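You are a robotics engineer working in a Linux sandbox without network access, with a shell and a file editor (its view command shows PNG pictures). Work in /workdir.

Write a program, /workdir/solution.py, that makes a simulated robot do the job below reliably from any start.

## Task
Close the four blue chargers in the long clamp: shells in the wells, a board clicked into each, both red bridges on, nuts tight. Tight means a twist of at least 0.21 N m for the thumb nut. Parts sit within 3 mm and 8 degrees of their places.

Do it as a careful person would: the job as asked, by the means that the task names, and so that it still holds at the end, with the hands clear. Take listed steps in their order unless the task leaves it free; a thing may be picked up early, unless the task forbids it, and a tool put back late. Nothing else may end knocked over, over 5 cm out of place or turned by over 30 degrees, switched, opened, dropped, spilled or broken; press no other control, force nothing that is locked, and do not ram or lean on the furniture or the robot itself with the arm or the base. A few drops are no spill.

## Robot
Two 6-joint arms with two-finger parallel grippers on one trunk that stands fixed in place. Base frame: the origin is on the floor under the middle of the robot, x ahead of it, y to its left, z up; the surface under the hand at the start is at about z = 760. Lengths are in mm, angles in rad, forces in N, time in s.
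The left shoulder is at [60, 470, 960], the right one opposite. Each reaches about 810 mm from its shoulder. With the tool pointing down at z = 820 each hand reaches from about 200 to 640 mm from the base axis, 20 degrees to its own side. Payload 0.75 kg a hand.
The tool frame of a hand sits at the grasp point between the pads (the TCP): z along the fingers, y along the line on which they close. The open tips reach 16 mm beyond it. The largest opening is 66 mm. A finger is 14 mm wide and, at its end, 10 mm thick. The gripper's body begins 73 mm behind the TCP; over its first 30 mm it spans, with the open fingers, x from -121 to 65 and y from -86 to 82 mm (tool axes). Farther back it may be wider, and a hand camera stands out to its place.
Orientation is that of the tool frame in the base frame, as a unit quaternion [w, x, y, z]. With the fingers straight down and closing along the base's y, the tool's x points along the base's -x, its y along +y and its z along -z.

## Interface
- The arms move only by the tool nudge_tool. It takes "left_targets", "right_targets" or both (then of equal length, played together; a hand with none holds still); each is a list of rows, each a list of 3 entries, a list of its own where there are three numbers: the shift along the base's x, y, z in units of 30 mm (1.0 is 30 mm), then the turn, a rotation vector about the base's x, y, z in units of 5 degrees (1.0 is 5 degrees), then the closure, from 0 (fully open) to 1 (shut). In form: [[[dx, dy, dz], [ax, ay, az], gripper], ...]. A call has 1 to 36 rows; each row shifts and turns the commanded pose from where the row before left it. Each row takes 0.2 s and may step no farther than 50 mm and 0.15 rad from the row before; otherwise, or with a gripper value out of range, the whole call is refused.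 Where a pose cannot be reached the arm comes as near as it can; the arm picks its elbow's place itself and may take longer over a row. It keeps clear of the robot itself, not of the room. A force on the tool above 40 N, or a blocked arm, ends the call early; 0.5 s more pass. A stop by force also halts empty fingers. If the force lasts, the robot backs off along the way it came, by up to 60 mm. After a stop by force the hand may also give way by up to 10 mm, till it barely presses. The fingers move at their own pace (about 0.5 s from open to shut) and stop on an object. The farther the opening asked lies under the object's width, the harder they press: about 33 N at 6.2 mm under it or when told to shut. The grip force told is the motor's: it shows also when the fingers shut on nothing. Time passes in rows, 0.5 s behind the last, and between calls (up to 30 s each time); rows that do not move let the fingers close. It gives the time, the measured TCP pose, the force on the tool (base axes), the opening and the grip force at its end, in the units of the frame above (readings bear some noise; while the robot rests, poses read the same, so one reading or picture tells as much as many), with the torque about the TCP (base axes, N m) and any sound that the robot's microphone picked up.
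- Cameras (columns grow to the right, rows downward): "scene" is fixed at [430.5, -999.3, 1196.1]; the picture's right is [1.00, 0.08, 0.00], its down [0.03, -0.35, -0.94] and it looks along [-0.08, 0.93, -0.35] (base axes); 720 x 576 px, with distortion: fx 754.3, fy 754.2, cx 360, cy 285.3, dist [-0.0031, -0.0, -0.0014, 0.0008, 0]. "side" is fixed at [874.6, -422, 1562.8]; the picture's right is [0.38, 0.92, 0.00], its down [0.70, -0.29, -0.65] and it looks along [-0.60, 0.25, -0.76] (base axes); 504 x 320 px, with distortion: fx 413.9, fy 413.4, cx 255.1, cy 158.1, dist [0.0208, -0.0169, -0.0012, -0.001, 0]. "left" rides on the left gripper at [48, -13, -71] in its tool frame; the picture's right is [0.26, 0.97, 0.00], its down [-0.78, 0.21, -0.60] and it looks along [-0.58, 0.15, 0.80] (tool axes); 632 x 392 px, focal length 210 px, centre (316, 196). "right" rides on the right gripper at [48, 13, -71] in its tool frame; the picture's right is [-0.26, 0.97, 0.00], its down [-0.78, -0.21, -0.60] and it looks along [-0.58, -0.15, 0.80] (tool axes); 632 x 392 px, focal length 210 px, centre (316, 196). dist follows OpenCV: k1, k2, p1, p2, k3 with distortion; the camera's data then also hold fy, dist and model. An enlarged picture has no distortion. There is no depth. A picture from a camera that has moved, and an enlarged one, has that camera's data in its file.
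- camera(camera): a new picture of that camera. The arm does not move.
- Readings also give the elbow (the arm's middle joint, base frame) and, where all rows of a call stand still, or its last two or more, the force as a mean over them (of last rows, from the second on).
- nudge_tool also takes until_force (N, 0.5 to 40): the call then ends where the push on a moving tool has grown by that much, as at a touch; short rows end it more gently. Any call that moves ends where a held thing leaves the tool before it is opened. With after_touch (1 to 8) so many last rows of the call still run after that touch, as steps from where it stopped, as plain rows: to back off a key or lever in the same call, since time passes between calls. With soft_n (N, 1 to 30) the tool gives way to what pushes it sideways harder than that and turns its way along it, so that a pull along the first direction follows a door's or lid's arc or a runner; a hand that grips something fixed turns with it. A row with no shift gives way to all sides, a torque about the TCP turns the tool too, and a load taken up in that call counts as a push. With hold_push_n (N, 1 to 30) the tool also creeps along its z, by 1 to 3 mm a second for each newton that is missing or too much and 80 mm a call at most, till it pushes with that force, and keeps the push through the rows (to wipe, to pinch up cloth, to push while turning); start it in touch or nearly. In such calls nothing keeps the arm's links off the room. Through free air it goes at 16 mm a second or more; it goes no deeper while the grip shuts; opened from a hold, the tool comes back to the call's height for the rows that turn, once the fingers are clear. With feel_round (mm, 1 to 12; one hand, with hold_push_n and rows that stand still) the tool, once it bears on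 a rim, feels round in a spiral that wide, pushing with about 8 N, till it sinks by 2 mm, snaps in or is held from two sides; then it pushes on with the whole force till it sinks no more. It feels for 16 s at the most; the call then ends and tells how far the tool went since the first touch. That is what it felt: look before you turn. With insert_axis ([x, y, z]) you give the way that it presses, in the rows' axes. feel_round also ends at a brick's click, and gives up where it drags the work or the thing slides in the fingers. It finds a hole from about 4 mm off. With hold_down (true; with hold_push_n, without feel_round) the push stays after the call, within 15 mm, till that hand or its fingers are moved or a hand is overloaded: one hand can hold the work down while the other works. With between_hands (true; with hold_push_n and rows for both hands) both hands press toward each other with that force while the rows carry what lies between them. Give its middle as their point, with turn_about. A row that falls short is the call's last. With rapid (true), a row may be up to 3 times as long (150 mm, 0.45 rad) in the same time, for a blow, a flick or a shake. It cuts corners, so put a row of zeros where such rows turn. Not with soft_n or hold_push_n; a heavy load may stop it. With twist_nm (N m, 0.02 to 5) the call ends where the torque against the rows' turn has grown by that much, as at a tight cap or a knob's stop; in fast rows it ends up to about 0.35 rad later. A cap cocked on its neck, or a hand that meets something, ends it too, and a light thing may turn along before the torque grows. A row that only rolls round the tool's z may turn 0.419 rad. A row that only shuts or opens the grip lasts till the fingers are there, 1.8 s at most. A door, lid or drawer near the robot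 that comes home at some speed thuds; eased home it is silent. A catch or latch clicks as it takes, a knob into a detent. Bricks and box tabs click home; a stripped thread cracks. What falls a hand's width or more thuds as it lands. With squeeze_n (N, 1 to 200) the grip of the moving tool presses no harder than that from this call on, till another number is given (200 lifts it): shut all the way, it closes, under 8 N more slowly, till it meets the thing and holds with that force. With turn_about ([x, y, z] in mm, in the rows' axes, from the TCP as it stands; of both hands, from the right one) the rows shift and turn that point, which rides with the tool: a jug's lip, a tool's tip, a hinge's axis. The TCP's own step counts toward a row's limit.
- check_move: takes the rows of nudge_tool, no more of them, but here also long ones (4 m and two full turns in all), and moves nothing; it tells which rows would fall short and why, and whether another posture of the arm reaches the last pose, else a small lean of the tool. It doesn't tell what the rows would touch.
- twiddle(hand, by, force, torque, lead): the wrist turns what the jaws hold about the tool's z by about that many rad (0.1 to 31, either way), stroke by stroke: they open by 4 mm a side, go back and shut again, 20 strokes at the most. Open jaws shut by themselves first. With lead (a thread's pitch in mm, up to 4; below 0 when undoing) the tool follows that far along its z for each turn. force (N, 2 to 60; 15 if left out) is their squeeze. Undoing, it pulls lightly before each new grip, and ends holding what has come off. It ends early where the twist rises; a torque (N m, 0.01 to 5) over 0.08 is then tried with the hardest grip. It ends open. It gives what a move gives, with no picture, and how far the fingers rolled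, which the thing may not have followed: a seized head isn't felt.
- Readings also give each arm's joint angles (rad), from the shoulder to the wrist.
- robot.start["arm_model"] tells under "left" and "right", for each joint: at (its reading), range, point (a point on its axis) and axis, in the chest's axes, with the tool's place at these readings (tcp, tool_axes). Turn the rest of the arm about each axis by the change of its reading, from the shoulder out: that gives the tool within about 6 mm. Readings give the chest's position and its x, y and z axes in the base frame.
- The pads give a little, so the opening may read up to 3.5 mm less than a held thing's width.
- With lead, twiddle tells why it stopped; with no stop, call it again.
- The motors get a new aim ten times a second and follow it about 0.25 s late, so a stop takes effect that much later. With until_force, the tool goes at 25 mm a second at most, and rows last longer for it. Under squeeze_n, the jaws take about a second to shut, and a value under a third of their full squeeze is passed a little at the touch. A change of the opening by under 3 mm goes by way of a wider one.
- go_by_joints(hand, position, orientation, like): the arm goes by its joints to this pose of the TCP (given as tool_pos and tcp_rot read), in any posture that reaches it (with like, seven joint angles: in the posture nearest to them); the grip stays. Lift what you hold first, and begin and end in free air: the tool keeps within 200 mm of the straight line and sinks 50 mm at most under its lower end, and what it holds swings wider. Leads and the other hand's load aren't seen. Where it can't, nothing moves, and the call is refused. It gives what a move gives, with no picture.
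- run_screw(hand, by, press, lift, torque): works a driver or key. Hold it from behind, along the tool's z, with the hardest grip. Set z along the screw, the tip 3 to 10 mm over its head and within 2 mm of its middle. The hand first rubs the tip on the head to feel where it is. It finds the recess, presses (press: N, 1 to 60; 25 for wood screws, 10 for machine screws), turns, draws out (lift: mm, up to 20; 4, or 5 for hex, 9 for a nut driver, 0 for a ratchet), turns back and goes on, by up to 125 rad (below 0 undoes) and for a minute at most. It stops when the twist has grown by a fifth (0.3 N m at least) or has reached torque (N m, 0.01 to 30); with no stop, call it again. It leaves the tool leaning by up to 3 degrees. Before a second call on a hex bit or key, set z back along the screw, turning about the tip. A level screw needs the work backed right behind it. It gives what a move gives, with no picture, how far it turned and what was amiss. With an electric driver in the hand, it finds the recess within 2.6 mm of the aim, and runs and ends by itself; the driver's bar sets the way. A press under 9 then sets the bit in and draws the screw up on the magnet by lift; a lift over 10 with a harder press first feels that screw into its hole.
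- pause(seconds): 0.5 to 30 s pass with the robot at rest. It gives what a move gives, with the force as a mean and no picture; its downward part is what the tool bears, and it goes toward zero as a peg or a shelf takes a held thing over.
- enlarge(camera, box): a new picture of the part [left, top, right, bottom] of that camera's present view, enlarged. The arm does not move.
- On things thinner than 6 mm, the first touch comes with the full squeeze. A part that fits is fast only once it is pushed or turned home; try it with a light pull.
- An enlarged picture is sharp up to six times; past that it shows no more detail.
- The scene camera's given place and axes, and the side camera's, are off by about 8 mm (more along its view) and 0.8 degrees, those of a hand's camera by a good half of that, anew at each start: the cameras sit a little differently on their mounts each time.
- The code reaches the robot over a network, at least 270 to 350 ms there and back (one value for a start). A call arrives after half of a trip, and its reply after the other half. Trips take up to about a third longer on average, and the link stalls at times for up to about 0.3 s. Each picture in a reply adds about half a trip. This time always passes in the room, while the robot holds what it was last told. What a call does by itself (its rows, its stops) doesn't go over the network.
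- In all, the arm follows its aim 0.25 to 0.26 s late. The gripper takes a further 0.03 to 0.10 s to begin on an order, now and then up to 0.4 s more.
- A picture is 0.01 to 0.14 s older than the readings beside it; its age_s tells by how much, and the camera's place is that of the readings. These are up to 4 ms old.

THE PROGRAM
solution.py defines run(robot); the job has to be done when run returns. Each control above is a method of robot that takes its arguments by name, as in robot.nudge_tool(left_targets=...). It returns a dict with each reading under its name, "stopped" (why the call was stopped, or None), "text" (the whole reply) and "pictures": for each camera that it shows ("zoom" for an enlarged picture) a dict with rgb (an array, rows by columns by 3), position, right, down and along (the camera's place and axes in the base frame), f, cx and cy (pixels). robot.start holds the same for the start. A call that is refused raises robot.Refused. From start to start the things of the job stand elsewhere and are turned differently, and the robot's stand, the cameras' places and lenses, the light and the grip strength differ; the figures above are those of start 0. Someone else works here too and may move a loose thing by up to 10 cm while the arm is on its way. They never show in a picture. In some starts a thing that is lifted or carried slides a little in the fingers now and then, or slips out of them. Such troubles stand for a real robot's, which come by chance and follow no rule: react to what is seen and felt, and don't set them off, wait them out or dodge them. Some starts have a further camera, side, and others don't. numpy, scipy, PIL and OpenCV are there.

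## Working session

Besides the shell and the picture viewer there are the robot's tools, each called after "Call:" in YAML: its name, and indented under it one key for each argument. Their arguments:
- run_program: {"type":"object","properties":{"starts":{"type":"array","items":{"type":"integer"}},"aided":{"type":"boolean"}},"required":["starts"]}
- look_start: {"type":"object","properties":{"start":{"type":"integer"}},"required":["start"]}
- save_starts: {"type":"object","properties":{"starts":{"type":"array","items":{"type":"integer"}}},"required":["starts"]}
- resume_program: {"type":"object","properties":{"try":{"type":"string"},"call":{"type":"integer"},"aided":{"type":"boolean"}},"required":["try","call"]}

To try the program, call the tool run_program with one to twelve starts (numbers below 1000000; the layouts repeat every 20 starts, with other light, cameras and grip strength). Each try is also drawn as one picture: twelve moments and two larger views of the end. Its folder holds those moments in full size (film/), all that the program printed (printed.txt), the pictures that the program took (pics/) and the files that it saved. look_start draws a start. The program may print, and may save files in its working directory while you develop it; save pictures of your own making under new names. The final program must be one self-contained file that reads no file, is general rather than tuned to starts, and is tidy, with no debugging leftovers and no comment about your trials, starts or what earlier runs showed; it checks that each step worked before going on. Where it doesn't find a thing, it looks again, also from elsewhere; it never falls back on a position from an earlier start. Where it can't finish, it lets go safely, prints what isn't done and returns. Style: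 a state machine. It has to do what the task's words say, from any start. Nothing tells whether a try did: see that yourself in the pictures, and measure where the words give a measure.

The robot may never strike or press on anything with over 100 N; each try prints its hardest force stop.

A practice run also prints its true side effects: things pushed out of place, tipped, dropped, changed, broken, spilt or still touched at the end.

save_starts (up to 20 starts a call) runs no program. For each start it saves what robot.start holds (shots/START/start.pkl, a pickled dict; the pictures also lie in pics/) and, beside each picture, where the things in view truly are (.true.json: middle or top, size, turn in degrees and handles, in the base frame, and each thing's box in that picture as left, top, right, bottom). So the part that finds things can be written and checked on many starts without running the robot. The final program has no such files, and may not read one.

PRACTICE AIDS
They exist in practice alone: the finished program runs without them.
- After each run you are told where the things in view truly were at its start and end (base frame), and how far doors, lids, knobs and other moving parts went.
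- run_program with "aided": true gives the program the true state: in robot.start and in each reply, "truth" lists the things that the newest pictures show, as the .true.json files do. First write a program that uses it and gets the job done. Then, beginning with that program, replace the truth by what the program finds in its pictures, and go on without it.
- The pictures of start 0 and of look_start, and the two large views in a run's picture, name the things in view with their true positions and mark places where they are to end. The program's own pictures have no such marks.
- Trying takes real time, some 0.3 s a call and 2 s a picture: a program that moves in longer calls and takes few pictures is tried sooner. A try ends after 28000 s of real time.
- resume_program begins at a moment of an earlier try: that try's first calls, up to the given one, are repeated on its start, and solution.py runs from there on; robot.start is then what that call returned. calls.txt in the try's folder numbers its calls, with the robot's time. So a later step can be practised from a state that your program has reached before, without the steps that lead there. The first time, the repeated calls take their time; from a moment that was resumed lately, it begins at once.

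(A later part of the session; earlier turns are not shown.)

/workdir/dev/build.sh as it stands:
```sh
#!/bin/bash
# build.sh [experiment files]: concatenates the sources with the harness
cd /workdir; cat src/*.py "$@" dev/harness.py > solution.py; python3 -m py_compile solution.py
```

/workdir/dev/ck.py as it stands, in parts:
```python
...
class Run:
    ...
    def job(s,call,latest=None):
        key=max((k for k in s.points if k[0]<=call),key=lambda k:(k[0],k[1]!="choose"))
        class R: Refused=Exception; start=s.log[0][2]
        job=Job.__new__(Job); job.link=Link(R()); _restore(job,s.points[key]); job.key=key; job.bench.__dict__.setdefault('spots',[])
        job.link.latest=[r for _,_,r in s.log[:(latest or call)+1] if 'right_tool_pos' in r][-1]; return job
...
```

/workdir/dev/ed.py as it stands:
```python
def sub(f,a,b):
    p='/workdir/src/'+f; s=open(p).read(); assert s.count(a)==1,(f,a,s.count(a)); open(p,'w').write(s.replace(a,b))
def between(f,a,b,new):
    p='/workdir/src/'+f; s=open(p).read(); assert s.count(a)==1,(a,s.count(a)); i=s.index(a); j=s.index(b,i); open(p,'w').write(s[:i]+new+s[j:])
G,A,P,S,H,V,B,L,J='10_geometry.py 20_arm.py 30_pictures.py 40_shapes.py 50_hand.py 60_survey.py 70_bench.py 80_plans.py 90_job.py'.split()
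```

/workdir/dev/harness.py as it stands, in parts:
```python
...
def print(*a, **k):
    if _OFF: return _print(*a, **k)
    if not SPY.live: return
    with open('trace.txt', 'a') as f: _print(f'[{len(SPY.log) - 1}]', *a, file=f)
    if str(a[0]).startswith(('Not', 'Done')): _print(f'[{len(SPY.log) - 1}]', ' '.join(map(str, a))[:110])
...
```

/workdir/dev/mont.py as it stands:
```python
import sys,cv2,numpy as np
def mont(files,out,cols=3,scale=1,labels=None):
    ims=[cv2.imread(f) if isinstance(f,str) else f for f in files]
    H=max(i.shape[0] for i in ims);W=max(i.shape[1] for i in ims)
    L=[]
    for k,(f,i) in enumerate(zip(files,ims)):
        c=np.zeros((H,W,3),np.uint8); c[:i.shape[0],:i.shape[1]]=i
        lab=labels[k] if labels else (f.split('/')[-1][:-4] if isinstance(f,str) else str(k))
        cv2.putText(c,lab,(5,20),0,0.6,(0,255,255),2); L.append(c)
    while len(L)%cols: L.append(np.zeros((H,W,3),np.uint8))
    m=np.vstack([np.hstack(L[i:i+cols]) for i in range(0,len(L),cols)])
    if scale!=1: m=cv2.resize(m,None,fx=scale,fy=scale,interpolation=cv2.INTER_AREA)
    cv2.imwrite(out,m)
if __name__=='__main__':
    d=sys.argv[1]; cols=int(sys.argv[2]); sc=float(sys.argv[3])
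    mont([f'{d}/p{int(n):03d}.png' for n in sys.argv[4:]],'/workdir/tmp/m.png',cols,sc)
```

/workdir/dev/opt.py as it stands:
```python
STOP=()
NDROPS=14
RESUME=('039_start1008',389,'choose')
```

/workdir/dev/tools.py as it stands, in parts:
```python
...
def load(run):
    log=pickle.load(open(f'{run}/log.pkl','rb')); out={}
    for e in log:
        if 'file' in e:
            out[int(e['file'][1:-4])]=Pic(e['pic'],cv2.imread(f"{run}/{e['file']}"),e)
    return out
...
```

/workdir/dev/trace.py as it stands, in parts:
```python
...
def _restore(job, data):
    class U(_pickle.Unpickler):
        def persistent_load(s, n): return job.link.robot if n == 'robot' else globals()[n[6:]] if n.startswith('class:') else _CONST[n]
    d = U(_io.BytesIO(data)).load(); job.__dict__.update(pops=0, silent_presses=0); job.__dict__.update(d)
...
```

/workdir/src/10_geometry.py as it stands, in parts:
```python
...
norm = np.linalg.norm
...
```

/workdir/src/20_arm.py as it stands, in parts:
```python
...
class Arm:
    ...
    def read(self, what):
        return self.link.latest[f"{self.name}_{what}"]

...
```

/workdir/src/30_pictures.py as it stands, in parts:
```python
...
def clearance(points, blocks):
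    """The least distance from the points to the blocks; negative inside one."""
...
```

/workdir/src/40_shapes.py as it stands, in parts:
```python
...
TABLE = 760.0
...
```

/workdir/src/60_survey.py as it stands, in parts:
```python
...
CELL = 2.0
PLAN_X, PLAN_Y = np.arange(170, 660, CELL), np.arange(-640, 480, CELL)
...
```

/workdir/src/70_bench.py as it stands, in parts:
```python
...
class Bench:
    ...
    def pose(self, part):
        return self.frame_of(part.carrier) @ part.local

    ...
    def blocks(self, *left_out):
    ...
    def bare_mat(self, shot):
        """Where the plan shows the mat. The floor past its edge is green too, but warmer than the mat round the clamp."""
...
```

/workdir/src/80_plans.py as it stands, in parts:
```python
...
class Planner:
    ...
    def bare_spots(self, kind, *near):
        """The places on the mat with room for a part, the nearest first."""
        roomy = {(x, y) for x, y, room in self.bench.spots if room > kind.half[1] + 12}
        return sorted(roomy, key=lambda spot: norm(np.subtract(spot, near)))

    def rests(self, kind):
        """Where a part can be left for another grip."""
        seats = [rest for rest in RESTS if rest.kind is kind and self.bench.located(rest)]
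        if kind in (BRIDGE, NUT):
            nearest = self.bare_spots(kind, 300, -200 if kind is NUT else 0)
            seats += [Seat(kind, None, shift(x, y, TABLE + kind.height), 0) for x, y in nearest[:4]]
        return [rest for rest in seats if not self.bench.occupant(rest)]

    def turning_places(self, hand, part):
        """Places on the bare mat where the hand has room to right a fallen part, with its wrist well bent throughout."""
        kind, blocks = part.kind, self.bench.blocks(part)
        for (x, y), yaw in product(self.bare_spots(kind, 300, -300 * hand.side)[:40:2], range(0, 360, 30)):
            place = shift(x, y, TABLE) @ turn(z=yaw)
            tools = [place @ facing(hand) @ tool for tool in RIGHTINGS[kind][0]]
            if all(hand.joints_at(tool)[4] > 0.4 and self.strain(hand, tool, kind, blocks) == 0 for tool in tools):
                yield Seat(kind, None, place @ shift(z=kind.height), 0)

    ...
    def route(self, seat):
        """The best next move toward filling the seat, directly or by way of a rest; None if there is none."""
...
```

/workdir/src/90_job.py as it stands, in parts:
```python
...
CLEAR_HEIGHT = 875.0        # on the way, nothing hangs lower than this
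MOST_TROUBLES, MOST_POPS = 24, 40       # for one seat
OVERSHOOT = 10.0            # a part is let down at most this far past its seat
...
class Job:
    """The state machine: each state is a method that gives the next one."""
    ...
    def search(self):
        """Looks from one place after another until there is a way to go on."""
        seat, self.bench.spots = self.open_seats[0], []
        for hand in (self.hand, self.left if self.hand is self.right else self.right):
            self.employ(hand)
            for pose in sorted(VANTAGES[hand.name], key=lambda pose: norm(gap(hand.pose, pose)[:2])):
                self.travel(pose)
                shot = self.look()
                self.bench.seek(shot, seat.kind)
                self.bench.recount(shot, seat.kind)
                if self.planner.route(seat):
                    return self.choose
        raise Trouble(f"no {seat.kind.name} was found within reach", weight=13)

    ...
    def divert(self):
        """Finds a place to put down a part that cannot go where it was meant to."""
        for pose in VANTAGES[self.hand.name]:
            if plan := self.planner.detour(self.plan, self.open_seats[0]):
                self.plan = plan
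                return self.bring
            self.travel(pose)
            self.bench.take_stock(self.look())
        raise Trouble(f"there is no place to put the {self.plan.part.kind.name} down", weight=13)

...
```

View /workdir/tmp/m.png

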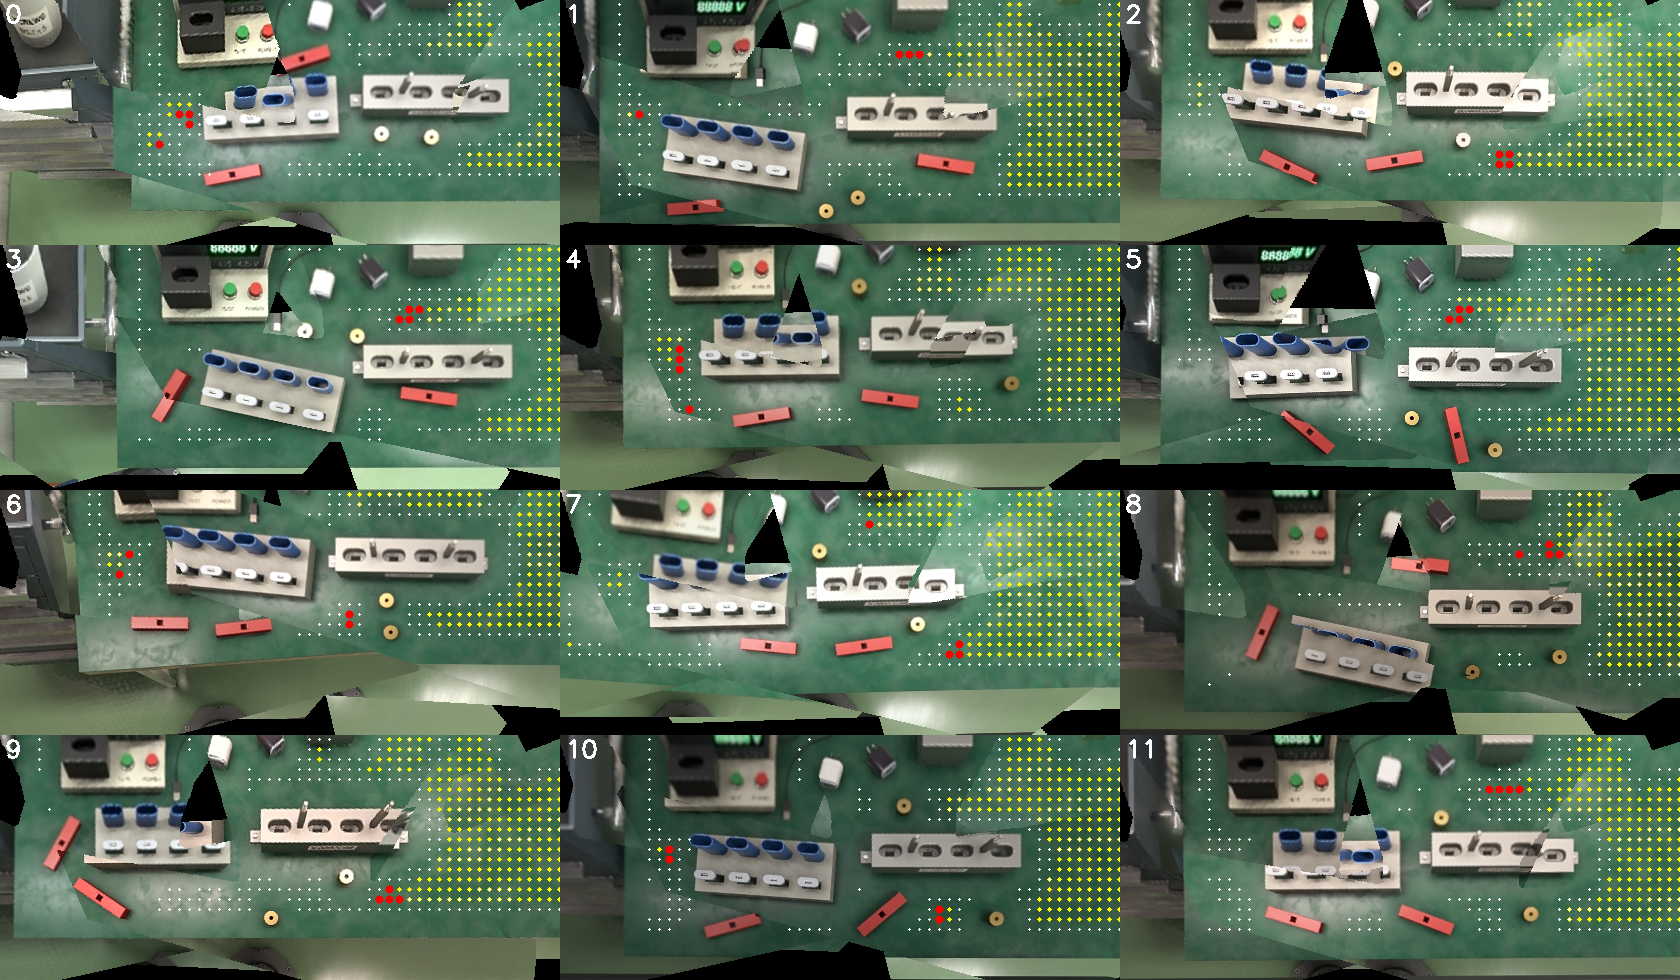

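```bash
cd /workdir; cat > dev/e26.py <<'E'
"""bridge and nut routes with the present spots rule"""
from ck import *
import os
D=pickle.load(open('/workdir/tmp/plans.pkl','rb'))
real=sys.modules['ck'].plan_view
for nm,d in sorted(D.items(),key=lambda kv:int(kv[0].split('start')[1])%20):
    if len(sys.argv)>1 and int(nm.split('start')[1])%20 not in map(int,sys.argv[1:]): continue
    r=Run(nm); job=None
    for k in sorted(k for k in r.points if k[1]=='choose'):
        j=r.job(k[0]); 
        if j.key[1]!='choose':
            j=Job.__new__(Job); j.link=r.job(k[0]).link; sys.modules['ck']._restore(j,r.points[k]); j.link.latest=r.job(k[0]).link.latest
        if len(j.open_seats)==4: job=j; break
    if not job: print(nm,'never'); continue
    b=job.bench; b.spots=[]
    for c,rgb,seen in d['views']:
        sys.modules['ck'].plan_view=lambda s,h:(rgb.astype(np.float32)+.01,seen)
        room=cv2.distanceTransform(b.bare_mat(None).astype(np.uint8),cv2.DIST_L2,5)*CELL
        b.spots+=[(PLAN_X[i],PLAN_Y[j],room[i,j]) for i,j in np.argwhere(room>40) if i%10==j%10==0]
    s=f'{int(nm.split("start")[1])%20:2d} {nm}'
    for seat in job.open_seats[:2]:
        for _ in range(3):
            p=job.planner.route(seat)
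            if not p: s+=' NONE'; break
            s+=f' | {p.hand.name[0]} {p.cost:.0f} {np.round(b.pose(p.part)[:2,3]).astype(int).tolist()}>{p.seat.carrier and p.seat.carrier.name}'+('' if p.seat is seat else str(np.round(p.seat.local[:2,3]).astype(int).tolist()))
            p.part.carrier,p.part.local=p.seat.carrier,p.seat.local
            if p.seat is seat: b.fitted.append(p.part); break
    print(s,flush=True)
E
cd dev; time python3 e26.py
```

```text
 0 034_start180 | r 0 [296, -18]>clamp | r 0 [529, -123]>clamp
 0 036_start200 | r 0 [403, -159]>clamp | r 0 [399, -99]>clamp
038_start220 never
 1 031_start161 | r 0 [329, -283]>clamp | l 28 [243, 212]>tray[0, -95] | r 14 [340, 20]>clamp
 1 039_start1001 | r 0 [327, -285]>clamp | l 28 [248, 215]>tray[0, -95] | r 14 [336, 20]>clamp
031_start162 never
038_start222 never
 2 039_start1002 | r 0 [342, -70]>clamp | l 37 [327, 136]>tray[0, -95] | r 23 [440, 11]>clamp
 3 031_start163 | r 2 [341, -373]>clamp | l 29 [355, 130]>tray[0, 60] | r 14 [376, -19]>clamp
 3 034_start183 | l 28 [347, 131]>tray[0, 60] | r 14 [374, -16]>clamp | r 37 [355, -373]>clamp
036_start203 never
 3 039_start1003 | l 28 [355, 131]>tray[0, 60] | r 14 [375, -18]>clamp | r 33 [354, -374]>clamp
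 4 034_start184 | r 0 [361, -178]>clamp | r 7 [318, 67]>clamp
 4 039_start1004 | r 0 [364, -175]>clamp | r 10 [321, 69]>clamp
 5 031_start165 | r 1 [276, -188]>clamp | r 11 [269, 105]>clamp
 5 034_start185 | r 1 [279, -192]>clamp | r 16 [292, 114]>clamp
 6 031_start166 | r 0 [381, -11]>clamp | r 47 [388, 149]>clamp
 6 039_start1006 | r 0 [379, -6]>clamp | r 48 [387, 155]>clamp
 7 031_start167 | r 0 [336, -137]>clamp | r 5 [354, 48]>clamp
 7 034_start187 | r 0 [350, -141]>clamp | r 4 [357, 44]>clamp
038_start227 never
 7 039_start1007 | r 8 [316, -71]>clamp | r 0 [345, -126]>clamp
 8 031_start168 | r 0 [503, -128]>clamp | l 28 [369, 197]>tray[0, 0] | r 14 [323, -12]>clamp
 8 039_start1008 | r 0 [505, -127]>clamp | l 28 [372, 199]>tray[0, 0] | r 14 [323, -9]>clamp
031_start169 never
 9 039_start1009 | l 58 [332, 272]>tray[0, -95] | r 44 [458, 56]>clamp | l 65 [437, 356]>tray[0, -95] | r 51 [458, 56]>clamp
10 034_start190 | r 0 [299, -164]>clamp | r 24 [282, 139]>clamp
11 034_start191 | r 0 [284, -134]>clamp | l 29 [282, 122]>tray[0, -60] | r 14 [393, -20]>clamp
11 036_start211 | r 0 [366, -48]>clamp | r 0 [366, 12]>clamp
12 031_start172 | r 0 [327, -10]>clamp | r 1 [336, -195]>clamp
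12 039_start1012 | r 0 [334, -10]>clamp | r 1 [343, -195]>clamp
13 034_start193 | r 2 [271, -32]>clamp | r 20 [271, 139]>clamp
13 036_start213 | r 0 [346, -85]>clamp | r 0 [347, -25]>clamp
038_start233 never
14 031_start174 | r 1 [294, -274]>clamp | l 15 [349, 253]>None[290, 0] | r 0 [290, 0]>clamp
14 039_start1014 | r 1 [294, -274]>clamp | l 15 [349, 252]>None[290, 0] | r 0 [290, 0]>clamp
15 034_start195 | r 6 [262, 81]>clamp | l 31 [365, 207]>tray[0, -60] | r 14 [414, -37]>clamp
15 036_start215 | r 0 [385, -70]>clamp | r 0 [379, -10]>clamp
034_start196 never
16 036_start216 | r 0 [379, -73]>clamp | r 0 [381, -13]>clamp
038_start236 never
16 039_start1016 | r 0 [276, -54]>clamp | r 1 [314, -159]>clamp
17 034_start197 | r 0 [286, 16]>clamp | r 1 [304, -163]>clamp
038_start237 never
031_start178 never
18 039_start1018 | r 2 [264, -128]>clamp | r 15 [278, 103]>clamp
19 031_start179 | r 2 [291, 6]>clamp | l 37 [369, 340]>tray[0, -95] | r 23 [409, 30]>clamp
19 034_start199 | r 2 [292, 5]>clamp | l 30 [374, 339]>None[290, 120] | r 16 [290, 120]>clamp
real	2m15.957s
user	2m15.171s
sys	0m0.741s
```

```bash
cd /workdir; cat > dev/e27.py <<'E'
import glob,re,collections
S=collections.defaultdict(list)
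for f in sorted(glob.glob('/workdir/runs/03[1-9]_*/printed.txt')):
    if f.split('/')[-2][:3] not in ('031','034','036','038','039'): continue
    for blk in open(f).read().split('== ')[1:]:
        h=blk.split('\n')[0]; m=re.match(r'(\d+) (\w+(?: \w+)?) (left|right) cost (\d+) tilt (\d+).* to (\w+)',h)
        if not m: continue
        n=len(re.findall('stopped -?\d+ mm',blk))
        S[m[2],m[3],m[6]].append((n,int(m[5]),f.split('/')[-2],int(m[1])))
for k,v in sorted(S.items()):
    print(k,len(v),dict(sorted(collections.Counter(x[0] for x in v).items())),[x for x in v if x[0]>=4])
E
python3 dev/e27.py 2>/dev/null
```

```text
(no output)
```

```bash
cd /workdir; head -20 runs/039_start1009/printed.txt | cut -c1-220; python3 dev/e27.py
```

```text
[1522] Done: the four chargers are closed in the clamp and both nuts are tight.
real time 4212 calls 1522 pics 110/workdir/dev/e27.py:8: SyntaxWarning: invalid escape sequence '\d'
  n=len(re.findall('stopped -?\d+ mm',blk))
```

```bash
cd /workdir; ls runs/039_start1009; cat dev/harness.py | head -70
```

```text
calls.txt
film
film.png
log.pkl
p001.png
p002.png
p003.png
p004.png
p005.png
p006.png
p007.png
p008.png
p009.png
p010.png
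p011.png
p012.png
p013.png
p014.png
p015.png
p016.png
p017.png
p018.png
p019.png
p020.png
p021.png
p022.png
p023.png
p024.png
p025.png
p026.png
p027.png
p028.png
p029.png
p030.png
p031.png
p032.png
p033.png
p034.png
p035.png
p036.png
p037.png
p038.png
p039.png
p040.png
p041.png
p042.png
p043.png
p044.png
p045.png
p046.png
p047.png
p048.png
p049.png
p050.png
p051.png
p052.png
p053.png
p054.png
p055.png
p056.png
p057.png
p058.png
p059.png
p060.png
p061.png
p062.png
p063.png
p064.png
p065.png
p066.png
p067.png
p068.png
p069.png
p070.png
p071.png
p072.png
p073.png
p074.png
p075.png
p076.png
p077.png
p078.png
p079.png
p080.png
p081.png
p082.png
p083.png
p084.png
p085.png
p086.png
p087.png
p088.png
p089.png
p090.png
p091.png
p092.png
p093.png
p094.png
p095.png
p096.png
p097.png
p098.png
p099.png
p100.png
p101.png
p102.png
p103.png
p104.png
p105.png
p106.png
p107.png
p108.png
p109.png
p110.png
pics
points.pkl
printed.txt
solution.py
trace.txt


# ---- development harness
import pickle as _pickle, time as _time, os as _os
np.set_printoptions(precision=2, suppress=True, linewidth=200)
_OFF = globals().get('_OFF', 0)
class _End(BaseException): pass
class _Spy:
    """Logs every call; with REPLAY=(run folder, calls) first answers from that run's log."""
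    def __init__(s, robot, replay):
        s._r = robot; s.Refused = robot.Refused; s.log = []; s.n = 0; s.old = []; s.start = robot.start
        if replay:
            s.dir = '/workdir/runs/' + replay[0]; s.old = _pickle.load(open(s.dir + '/log.pkl', 'rb'))[:replay[1] + 1]
            s.start = s._fill(s.old[0][2])
        s.log.append(('start', {}, s._strip(s.start)))
    def _fill(s, r):
        return {**r, 'pictures': {c: {**p, 'rgb': cv2.imread(s.dir + '/' + p['file'])[:, :, ::-1]} for c, p in r['pictures'].items()}}
    def _strip(s, r):
        out = {k: v for k, v in r.items() if k != 'pictures'}; out['pictures'] = {}
        for c, p in r.get('pictures', {}).items():
            s.n += 1; f = f'p{s.n:03d}.png'
            if not _OFF: cv2.imwrite(f, np.ascontiguousarray(p['rgb'][:, :, ::-1]))
            out['pictures'][c] = {**{k: v for k, v in p.items() if k != 'rgb'}, 'file': f}
            p['file'] = f
        return out
    @property
    def live(s): return len(s.log) >= len(s.old)
    def __getattr__(s, name):
        def f(**k):
            if not s.live:
                was, k, r = s.old[len(s.log)]; assert was == name, (len(s.log), was, name); r = s._fill(r)
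            elif _OFF: raise _End
            else: r = getattr(s._r, name)(**k)
            s.log.append((name, k, s._strip(r))); return r
        return f
_print = print
def print(*a, **k):
    if _OFF: return _print(*a, **k)
    if not SPY.live: return
    with open('trace.txt', 'a') as f: _print(f'[{len(SPY.log) - 1}]', *a, file=f)
    if str(a[0]).startswith(('Not', 'Done')): _print(f'[{len(SPY.log) - 1}]', ' '.join(map(str, a))[:110])
_run = globals().get('run')
def run(robot):
    global SPY
    SPY = spy = _Spy(robot, globals().get('REPLAY')); t0 = _time.time()
    try: (globals().get('main') or _run)(spy)
    except _End: pass
    finally:
        if not _OFF: _pickle.dump(spy.log, open('log.pkl', 'wb'))
        _print('real time', round(_time.time() - t0), 'calls', len(spy.log) - 1, 'pics', spy.n)
```

```bash
cd /workdir; sed -i "s/printed.txt/trace.txt/; s/'stopped -/r'stopped -/" dev/e27.py; python3 dev/e27.py
```

```text
('board', 'left', 'tray') 48 {0: 28, 1: 11, 2: 7, 3: 1, 8: 1} [(8, 0, '031_start161', 6)]
('board', 'right', 'clamp') 152 {0: 134, 1: 14, 2: 2, 3: 1, 4: 1} [(4, 0, '039_start1016', 5)]
('bridge', 'left', 'None') 4 {0: 4} []
('bridge', 'left', 'tray') 12 {0: 12} []
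('bridge', 'right', 'clamp') 99 {0: 95, 1: 3, 13: 1} [(13, 0, '031_start166', 8)]
('edgewise bridge', 'right', 'None') 1 {0: 1} []
('edgewise nut', 'left', 'None') 18 {0: 18} []
('edgewise nut', 'right', 'None') 7 {0: 7} []
('nut', 'left', 'None') 6 {0: 6} []
('nut', 'right', 'None') 10 {0: 10} []
('nut', 'right', 'clamp') 127 {0: 126, 1: 1} []
('shell', 'left', 'clamp') 3 {0: 2, 1: 1} []
('shell', 'left', 'tray') 59 {0: 38, 1: 12, 2: 5, 5: 2, 12: 1, 13: 1} [(5, 16, '031_start162', 1), (5, 12, '031_start162', 2), (13, 16, '031_start162', 3), (12, 16, '031_start178', 2)]
('shell', 'right', 'clamp') 158 {0: 145, 1: 9, 6: 1, 7: 1, 13: 1, 100: 1} [(7, 20, '031_start165', 2), (13, 36, '031_start169', 0), (6, 32, '034_start187', 3), (100, 0, '036_start203', 6)]
('upturned nut', 'right', 'None') 15 {0: 15} []
```

```bash
cd /workdir; python3 - <<'E'
import re
for f in ['039_start1001','039_start1009','039_start1008','039_start1014','039_start1018','039_start1016']:
    for blk in open(f'runs/{f}/trace.txt').read().split('== ')[1:]:
        if re.match(r'\d+ board left',blk) and blk.count('stopped')>=2: print(f); print('\n'.join(l[:250] for l in blk.split('\n')))
E
```

```text
039_start1009
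5 board left cost 38 tilt 0 along 0 from (421 122 811) to tray (-27 -90 22)
[399]    confirm p39 board True s1.00/58 moved (0.1 0.1 -0.1 0.0 -0.0 -0.7) at (-26.9 -29.9 21.7) 
[408]    lower n8 met=False [-2.1 2.2 z13.2 F2] [-2.0 2.1 z9.6 F2] [1.0 -0.1 z9.1 F2] [1.1 0.4 z7.2 F2] [0.5 -0.0 z4.9 F3] [-0.4 0.0 z1.9 F2] [-1.1 0.1 z-1.8 F2]
[415]    load p40 True s0.81/79 slid (0.4 0.5 0.2 0.4 0.2 0.0) w15.7 
[428]    lower n13 met=True [-0.9 0.9 z26.8 F0] [-1.3 0.1 z26.2 F0] [-1.0 -0.4 z26.5 F1] [-0.5 -0.3 z26.5 F1] [0.9 -1.1 z24.9 F5] [1.0 -1.2 z24.8 F4] [0.9 -1.3 z24.7 F8]
[431] Trouble: the board stopped 15 mm over its seat.
[433]    load p41 True s0.82/79 slid (0.1 -0.1 0.3 -0.3 -0.0 -0.1) w15.7 
[448]    lower n14 met=True [-1.1 -0.1 z27.0 F2] [-1.4 -0.2 z26.6 F0] [-0.4 -0.0 z26.6 F1] [-0.3 0.2 z25.4 F1] [0.1 -1.7 z24.9 F6] [0.2 -2.1 z24.7 F6] [0.3 -2.2 z24.6 F10]
[451] Trouble: the board stopped 15 mm over its seat.
[453]    load p42 True s0.87/79 slid (-0.2 -0.4 0.1 -0.7 -0.0 -0.1) w15.7 
[469]    lower n16 met=True [-0.3 0.2 z22.8 F1] [0.6 -0.8 z22.2 F2] [1.1 -1.4 z20.1 F4] [1.4 -1.3 z16.2 F2] [1.1 -1.3 z14.0 F2] [0.9 -0.3 z10.4 F4] [1.0 -0.4 z10.3 F8]
[474]    confirm p43 board True s0.94/64 moved (0.3 0.3 -0.5 0.7 0.6 0.3) at (-26.8 -90.0 21.3) 
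[474] 
039_start1009
7 board left cost 39 tilt 0 along 0 from (420 240 811) to tray (-27 -90 22)
[686]    confirm p56 board True s1.00/61 moved (-0.0 0.1 -0.2 -0.0 0.0 -0.1) at (-27.0 90.1 21.6) 
[695]    lower n8 met=False [-0.8 0.1 z15.3 F2] [-0.6 0.3 z10.5 F2] [-1.3 0.9 z7.1 F2] [-0.4 0.6 z6.7 F2] [0.3 0.3 z4.7 F3] [0.3 0.1 z1.8 F2] [-0.4 -0.4 z0.3 F2]
[702]    load p57 True s0.77/79 slid (0.1 -0.1 1.0 0.2 0.2 0.1) w16.0 
[715]    lower n13 met=True [-1.0 0.1 z27.6 F-0] [-0.3 0.0 z27.4 F1] [-0.3 0.0 z27.3 F2] [0.3 -0.8 z26.1 F2] [0.4 -0.6 z25.0 F7] [0.3 -0.7 z25.0 F3] [0.5 -1.0 z25.0 F9]
[718] Trouble: the board stopped 15 mm over its seat.
[720]    load p58 True s0.82/79 slid (0.4 0.2 0.3 -0.5 0.3 0.1) w16.0 
[728]    lower n8 met=True [-2.7 2.1 z39.6 F1] [-0.7 1.4 z36.1 F2] [0.0 0.6 z35.4 F2] [-0.4 1.0 z32.5 F1] [0.4 0.2 z30.8 F1] [0.1 0.4 z28.0 F4] [0.9 -0.3 z27.8 F8]
[729] Trouble: the board stopped 18 mm over its seat.
[731]    load p59 True s0.78/79 slid (-0.1 0.3 0.9 0.1 0.1 -0.0) w16.0 
[746]    lower n15 met=True [-0.6 -0.2 z26.4 F1] [-0.6 -0.2 z23.2 F1] [-0.2 0.5 z20.1 F2] [0.3 -0.4 z17.8 F2] [0.7 -0.6 z15.8 F2] [0.3 -0.7 z11.8 F4] [1.3 -1.1 z11.3 F9]
[752]    confirm p60 board True s0.94/64 moved (0.2 1.1 -0.5 0.4 0.5 -0.2) at (-26.7 -89.8 21.3) 
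[752] 
```

```bash
cd /workdir; cat > /tmp/e.py <<'E'
from ed import *
sub(L,'''        roomy = {(x, y) for x, y, room in self.bench.spots if room > kind.half[1] + 12}
        return sorted(roomy, key=lambda spot: norm(np.subtract(spot, near)))''','''        roomy, blocks = {(x, y) for x, y, room in self.bench.spots if room > kind.half[1] + 12}, self.bench.blocks()
        return (spot for spot in sorted(roomy, key=lambda spot: norm(np.subtract(spot, near)))
                if clearance([(*spot, TABLE)], blocks) > kind.half[1] + 6)''')
sub(L,'''for x, y in nearest[:4]]''','''for x, y in islice(nearest, 4)]''')
sub(L,'''product(self.bare_spots(kind, 300, -300 * hand.side)[:40:2], range(0, 360, 30))''','''product(islice(self.bare_spots(kind, 300, -300 * hand.side), 0, 40, 2), range(0, 360, 30))''')
sub(J,'MOST_TROUBLES, MOST_POPS = 24, 40 ','MOST_TROUBLES, MOST_POPS = 40, 40 ')
sub(J,'was found within reach", weight=13)','was found within reach", weight=15)')
sub(J,'down", weight=13)','down", weight=15)')
E
cd dev; PYTHONPATH=. python3 /tmp/e.py; echo 'STOP=()' > opt.py; python3 e26.py 6 14 19 9; cd ..; awk 'length>125{print FILENAME": "FNR": "length}' src/*.py; cat src/10_geometry.py | head -40; ls dev
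```

```text
 6 031_start166 | r 0 [381, -11]>clamp | r 47 [388, 149]>clamp
 6 039_start1006 | r 0 [379, -6]>clamp | r 48 [387, 155]>clamp
031_start169 never
 9 039_start1009 | l 58 [332, 272]>tray[0, -95] | r 44 [458, 56]>clamp | l 65 [437, 356]>tray[0, -95] | r 51 [458, 56]>clamp
14 031_start174 | r 1 [294, -274]>clamp | l 15 [349, 253]>None[290, 0] | r 0 [290, 0]>clamp
14 039_start1014 | r 1 [294, -274]>clamp | l 15 [349, 252]>None[290, 0] | r 0 [290, 0]>clamp
19 031_start179 | r 2 [291, 6]>clamp | l 37 [369, 340]>tray[0, -95] | r 23 [409, 30]>clamp
19 034_start199 | r 2 [292, 5]>clamp | l 37 [374, 339]>tray[0, -95] | r 23 [405, 31]>clamp
src/20_arm.py: 158: 127
src/90_job.py: 324: 127
src/90_job.py: 336: 126
from collections import namedtuple
from contextlib import suppress
from dataclasses import dataclass, replace
from itertools import combinations, islice, product

import cv2
import numpy as np
from scipy.spatial.transform import Rotation

# ------------------------------------------------------------------ geometry
# Lengths are in mm and turns in degrees; a pose is a 4 x 4 matrix.

norm = np.linalg.norm


def turn(x=0.0, y=0.0, z=0.0):
    """The pose that turns by a rotation vector."""
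    pose = np.eye(4)
    pose[:3, :3] = cv2.Rodrigues(np.radians([x, y, z]))[0]
    return pose


def shift(x=0.0, y=0.0, z=0.0):
    pose = np.eye(4)
    pose[:3, 3] = x, y, z
    return pose


def frame(place, axes):
    pose = shift(*place)
    left, _, right = np.linalg.svd(axes)
    pose[:3, :3] = left @ right
    return pose


def invert(pose):
    return np.linalg.inv(pose)


def carry(pose, points):
b1.py
b2.py
b3.py
b4.py
ba.py
build.sh
ck.py
common.py
e1.py
e10.py
e10b.py
e11.py
e12.py
e13.py
e14.py
e15.py
e16.py
e17.py
e18.py
e19.py
e2.py
e20.py
e21.py
e22.py
e23.py
e24.py
e25.py
e26.py
e27.py
e3.py
e4.py
e5.py
e6.py
e7.py
e7b.py
e8.py
e9.py
ed.py
fine.py
harness.py
kin.py
lib.py
map.py
mk.py
mont.py
off.py
opt.py
replay.py
s1.py
s10.py
s11.py
s12.py
s13.py
s14.py
s15.py
s16.py
s17.py
s18.py
s19.py
s2.py
s20.py
s21.py
s22.py
s23.py
s24.py
s25.py
s3.py
s4.py
s5.py
s6.py
s7.py
s8.py
s9.py
sub.py
t1.py
t10.py
t11.py
t2.py
t3.py
t4.py
t5.py
t6.py
t7.py
t8.py
t9.py
tools.py
trace.py
v1.py
v10.py
v11.py
v12.py
v13.py
v14.py
v15.py
v16.py
v17.py
v2.py
v3.py
v4.py
v5.py
v6.py
v7.py
v8.py
v9.py
x1.py
x10.py
x11.py
x2.py
x3.py
x4.py
x5.py
x6.py
x7.py
x8.py
x9.py
xlib.py
z1.py
z2.py
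z3.py
z4.py
z5.py
```

```bash
cd /workdir; dev/build.sh dev/opt.py dev/trace.py && echo built
```

```text
built
```

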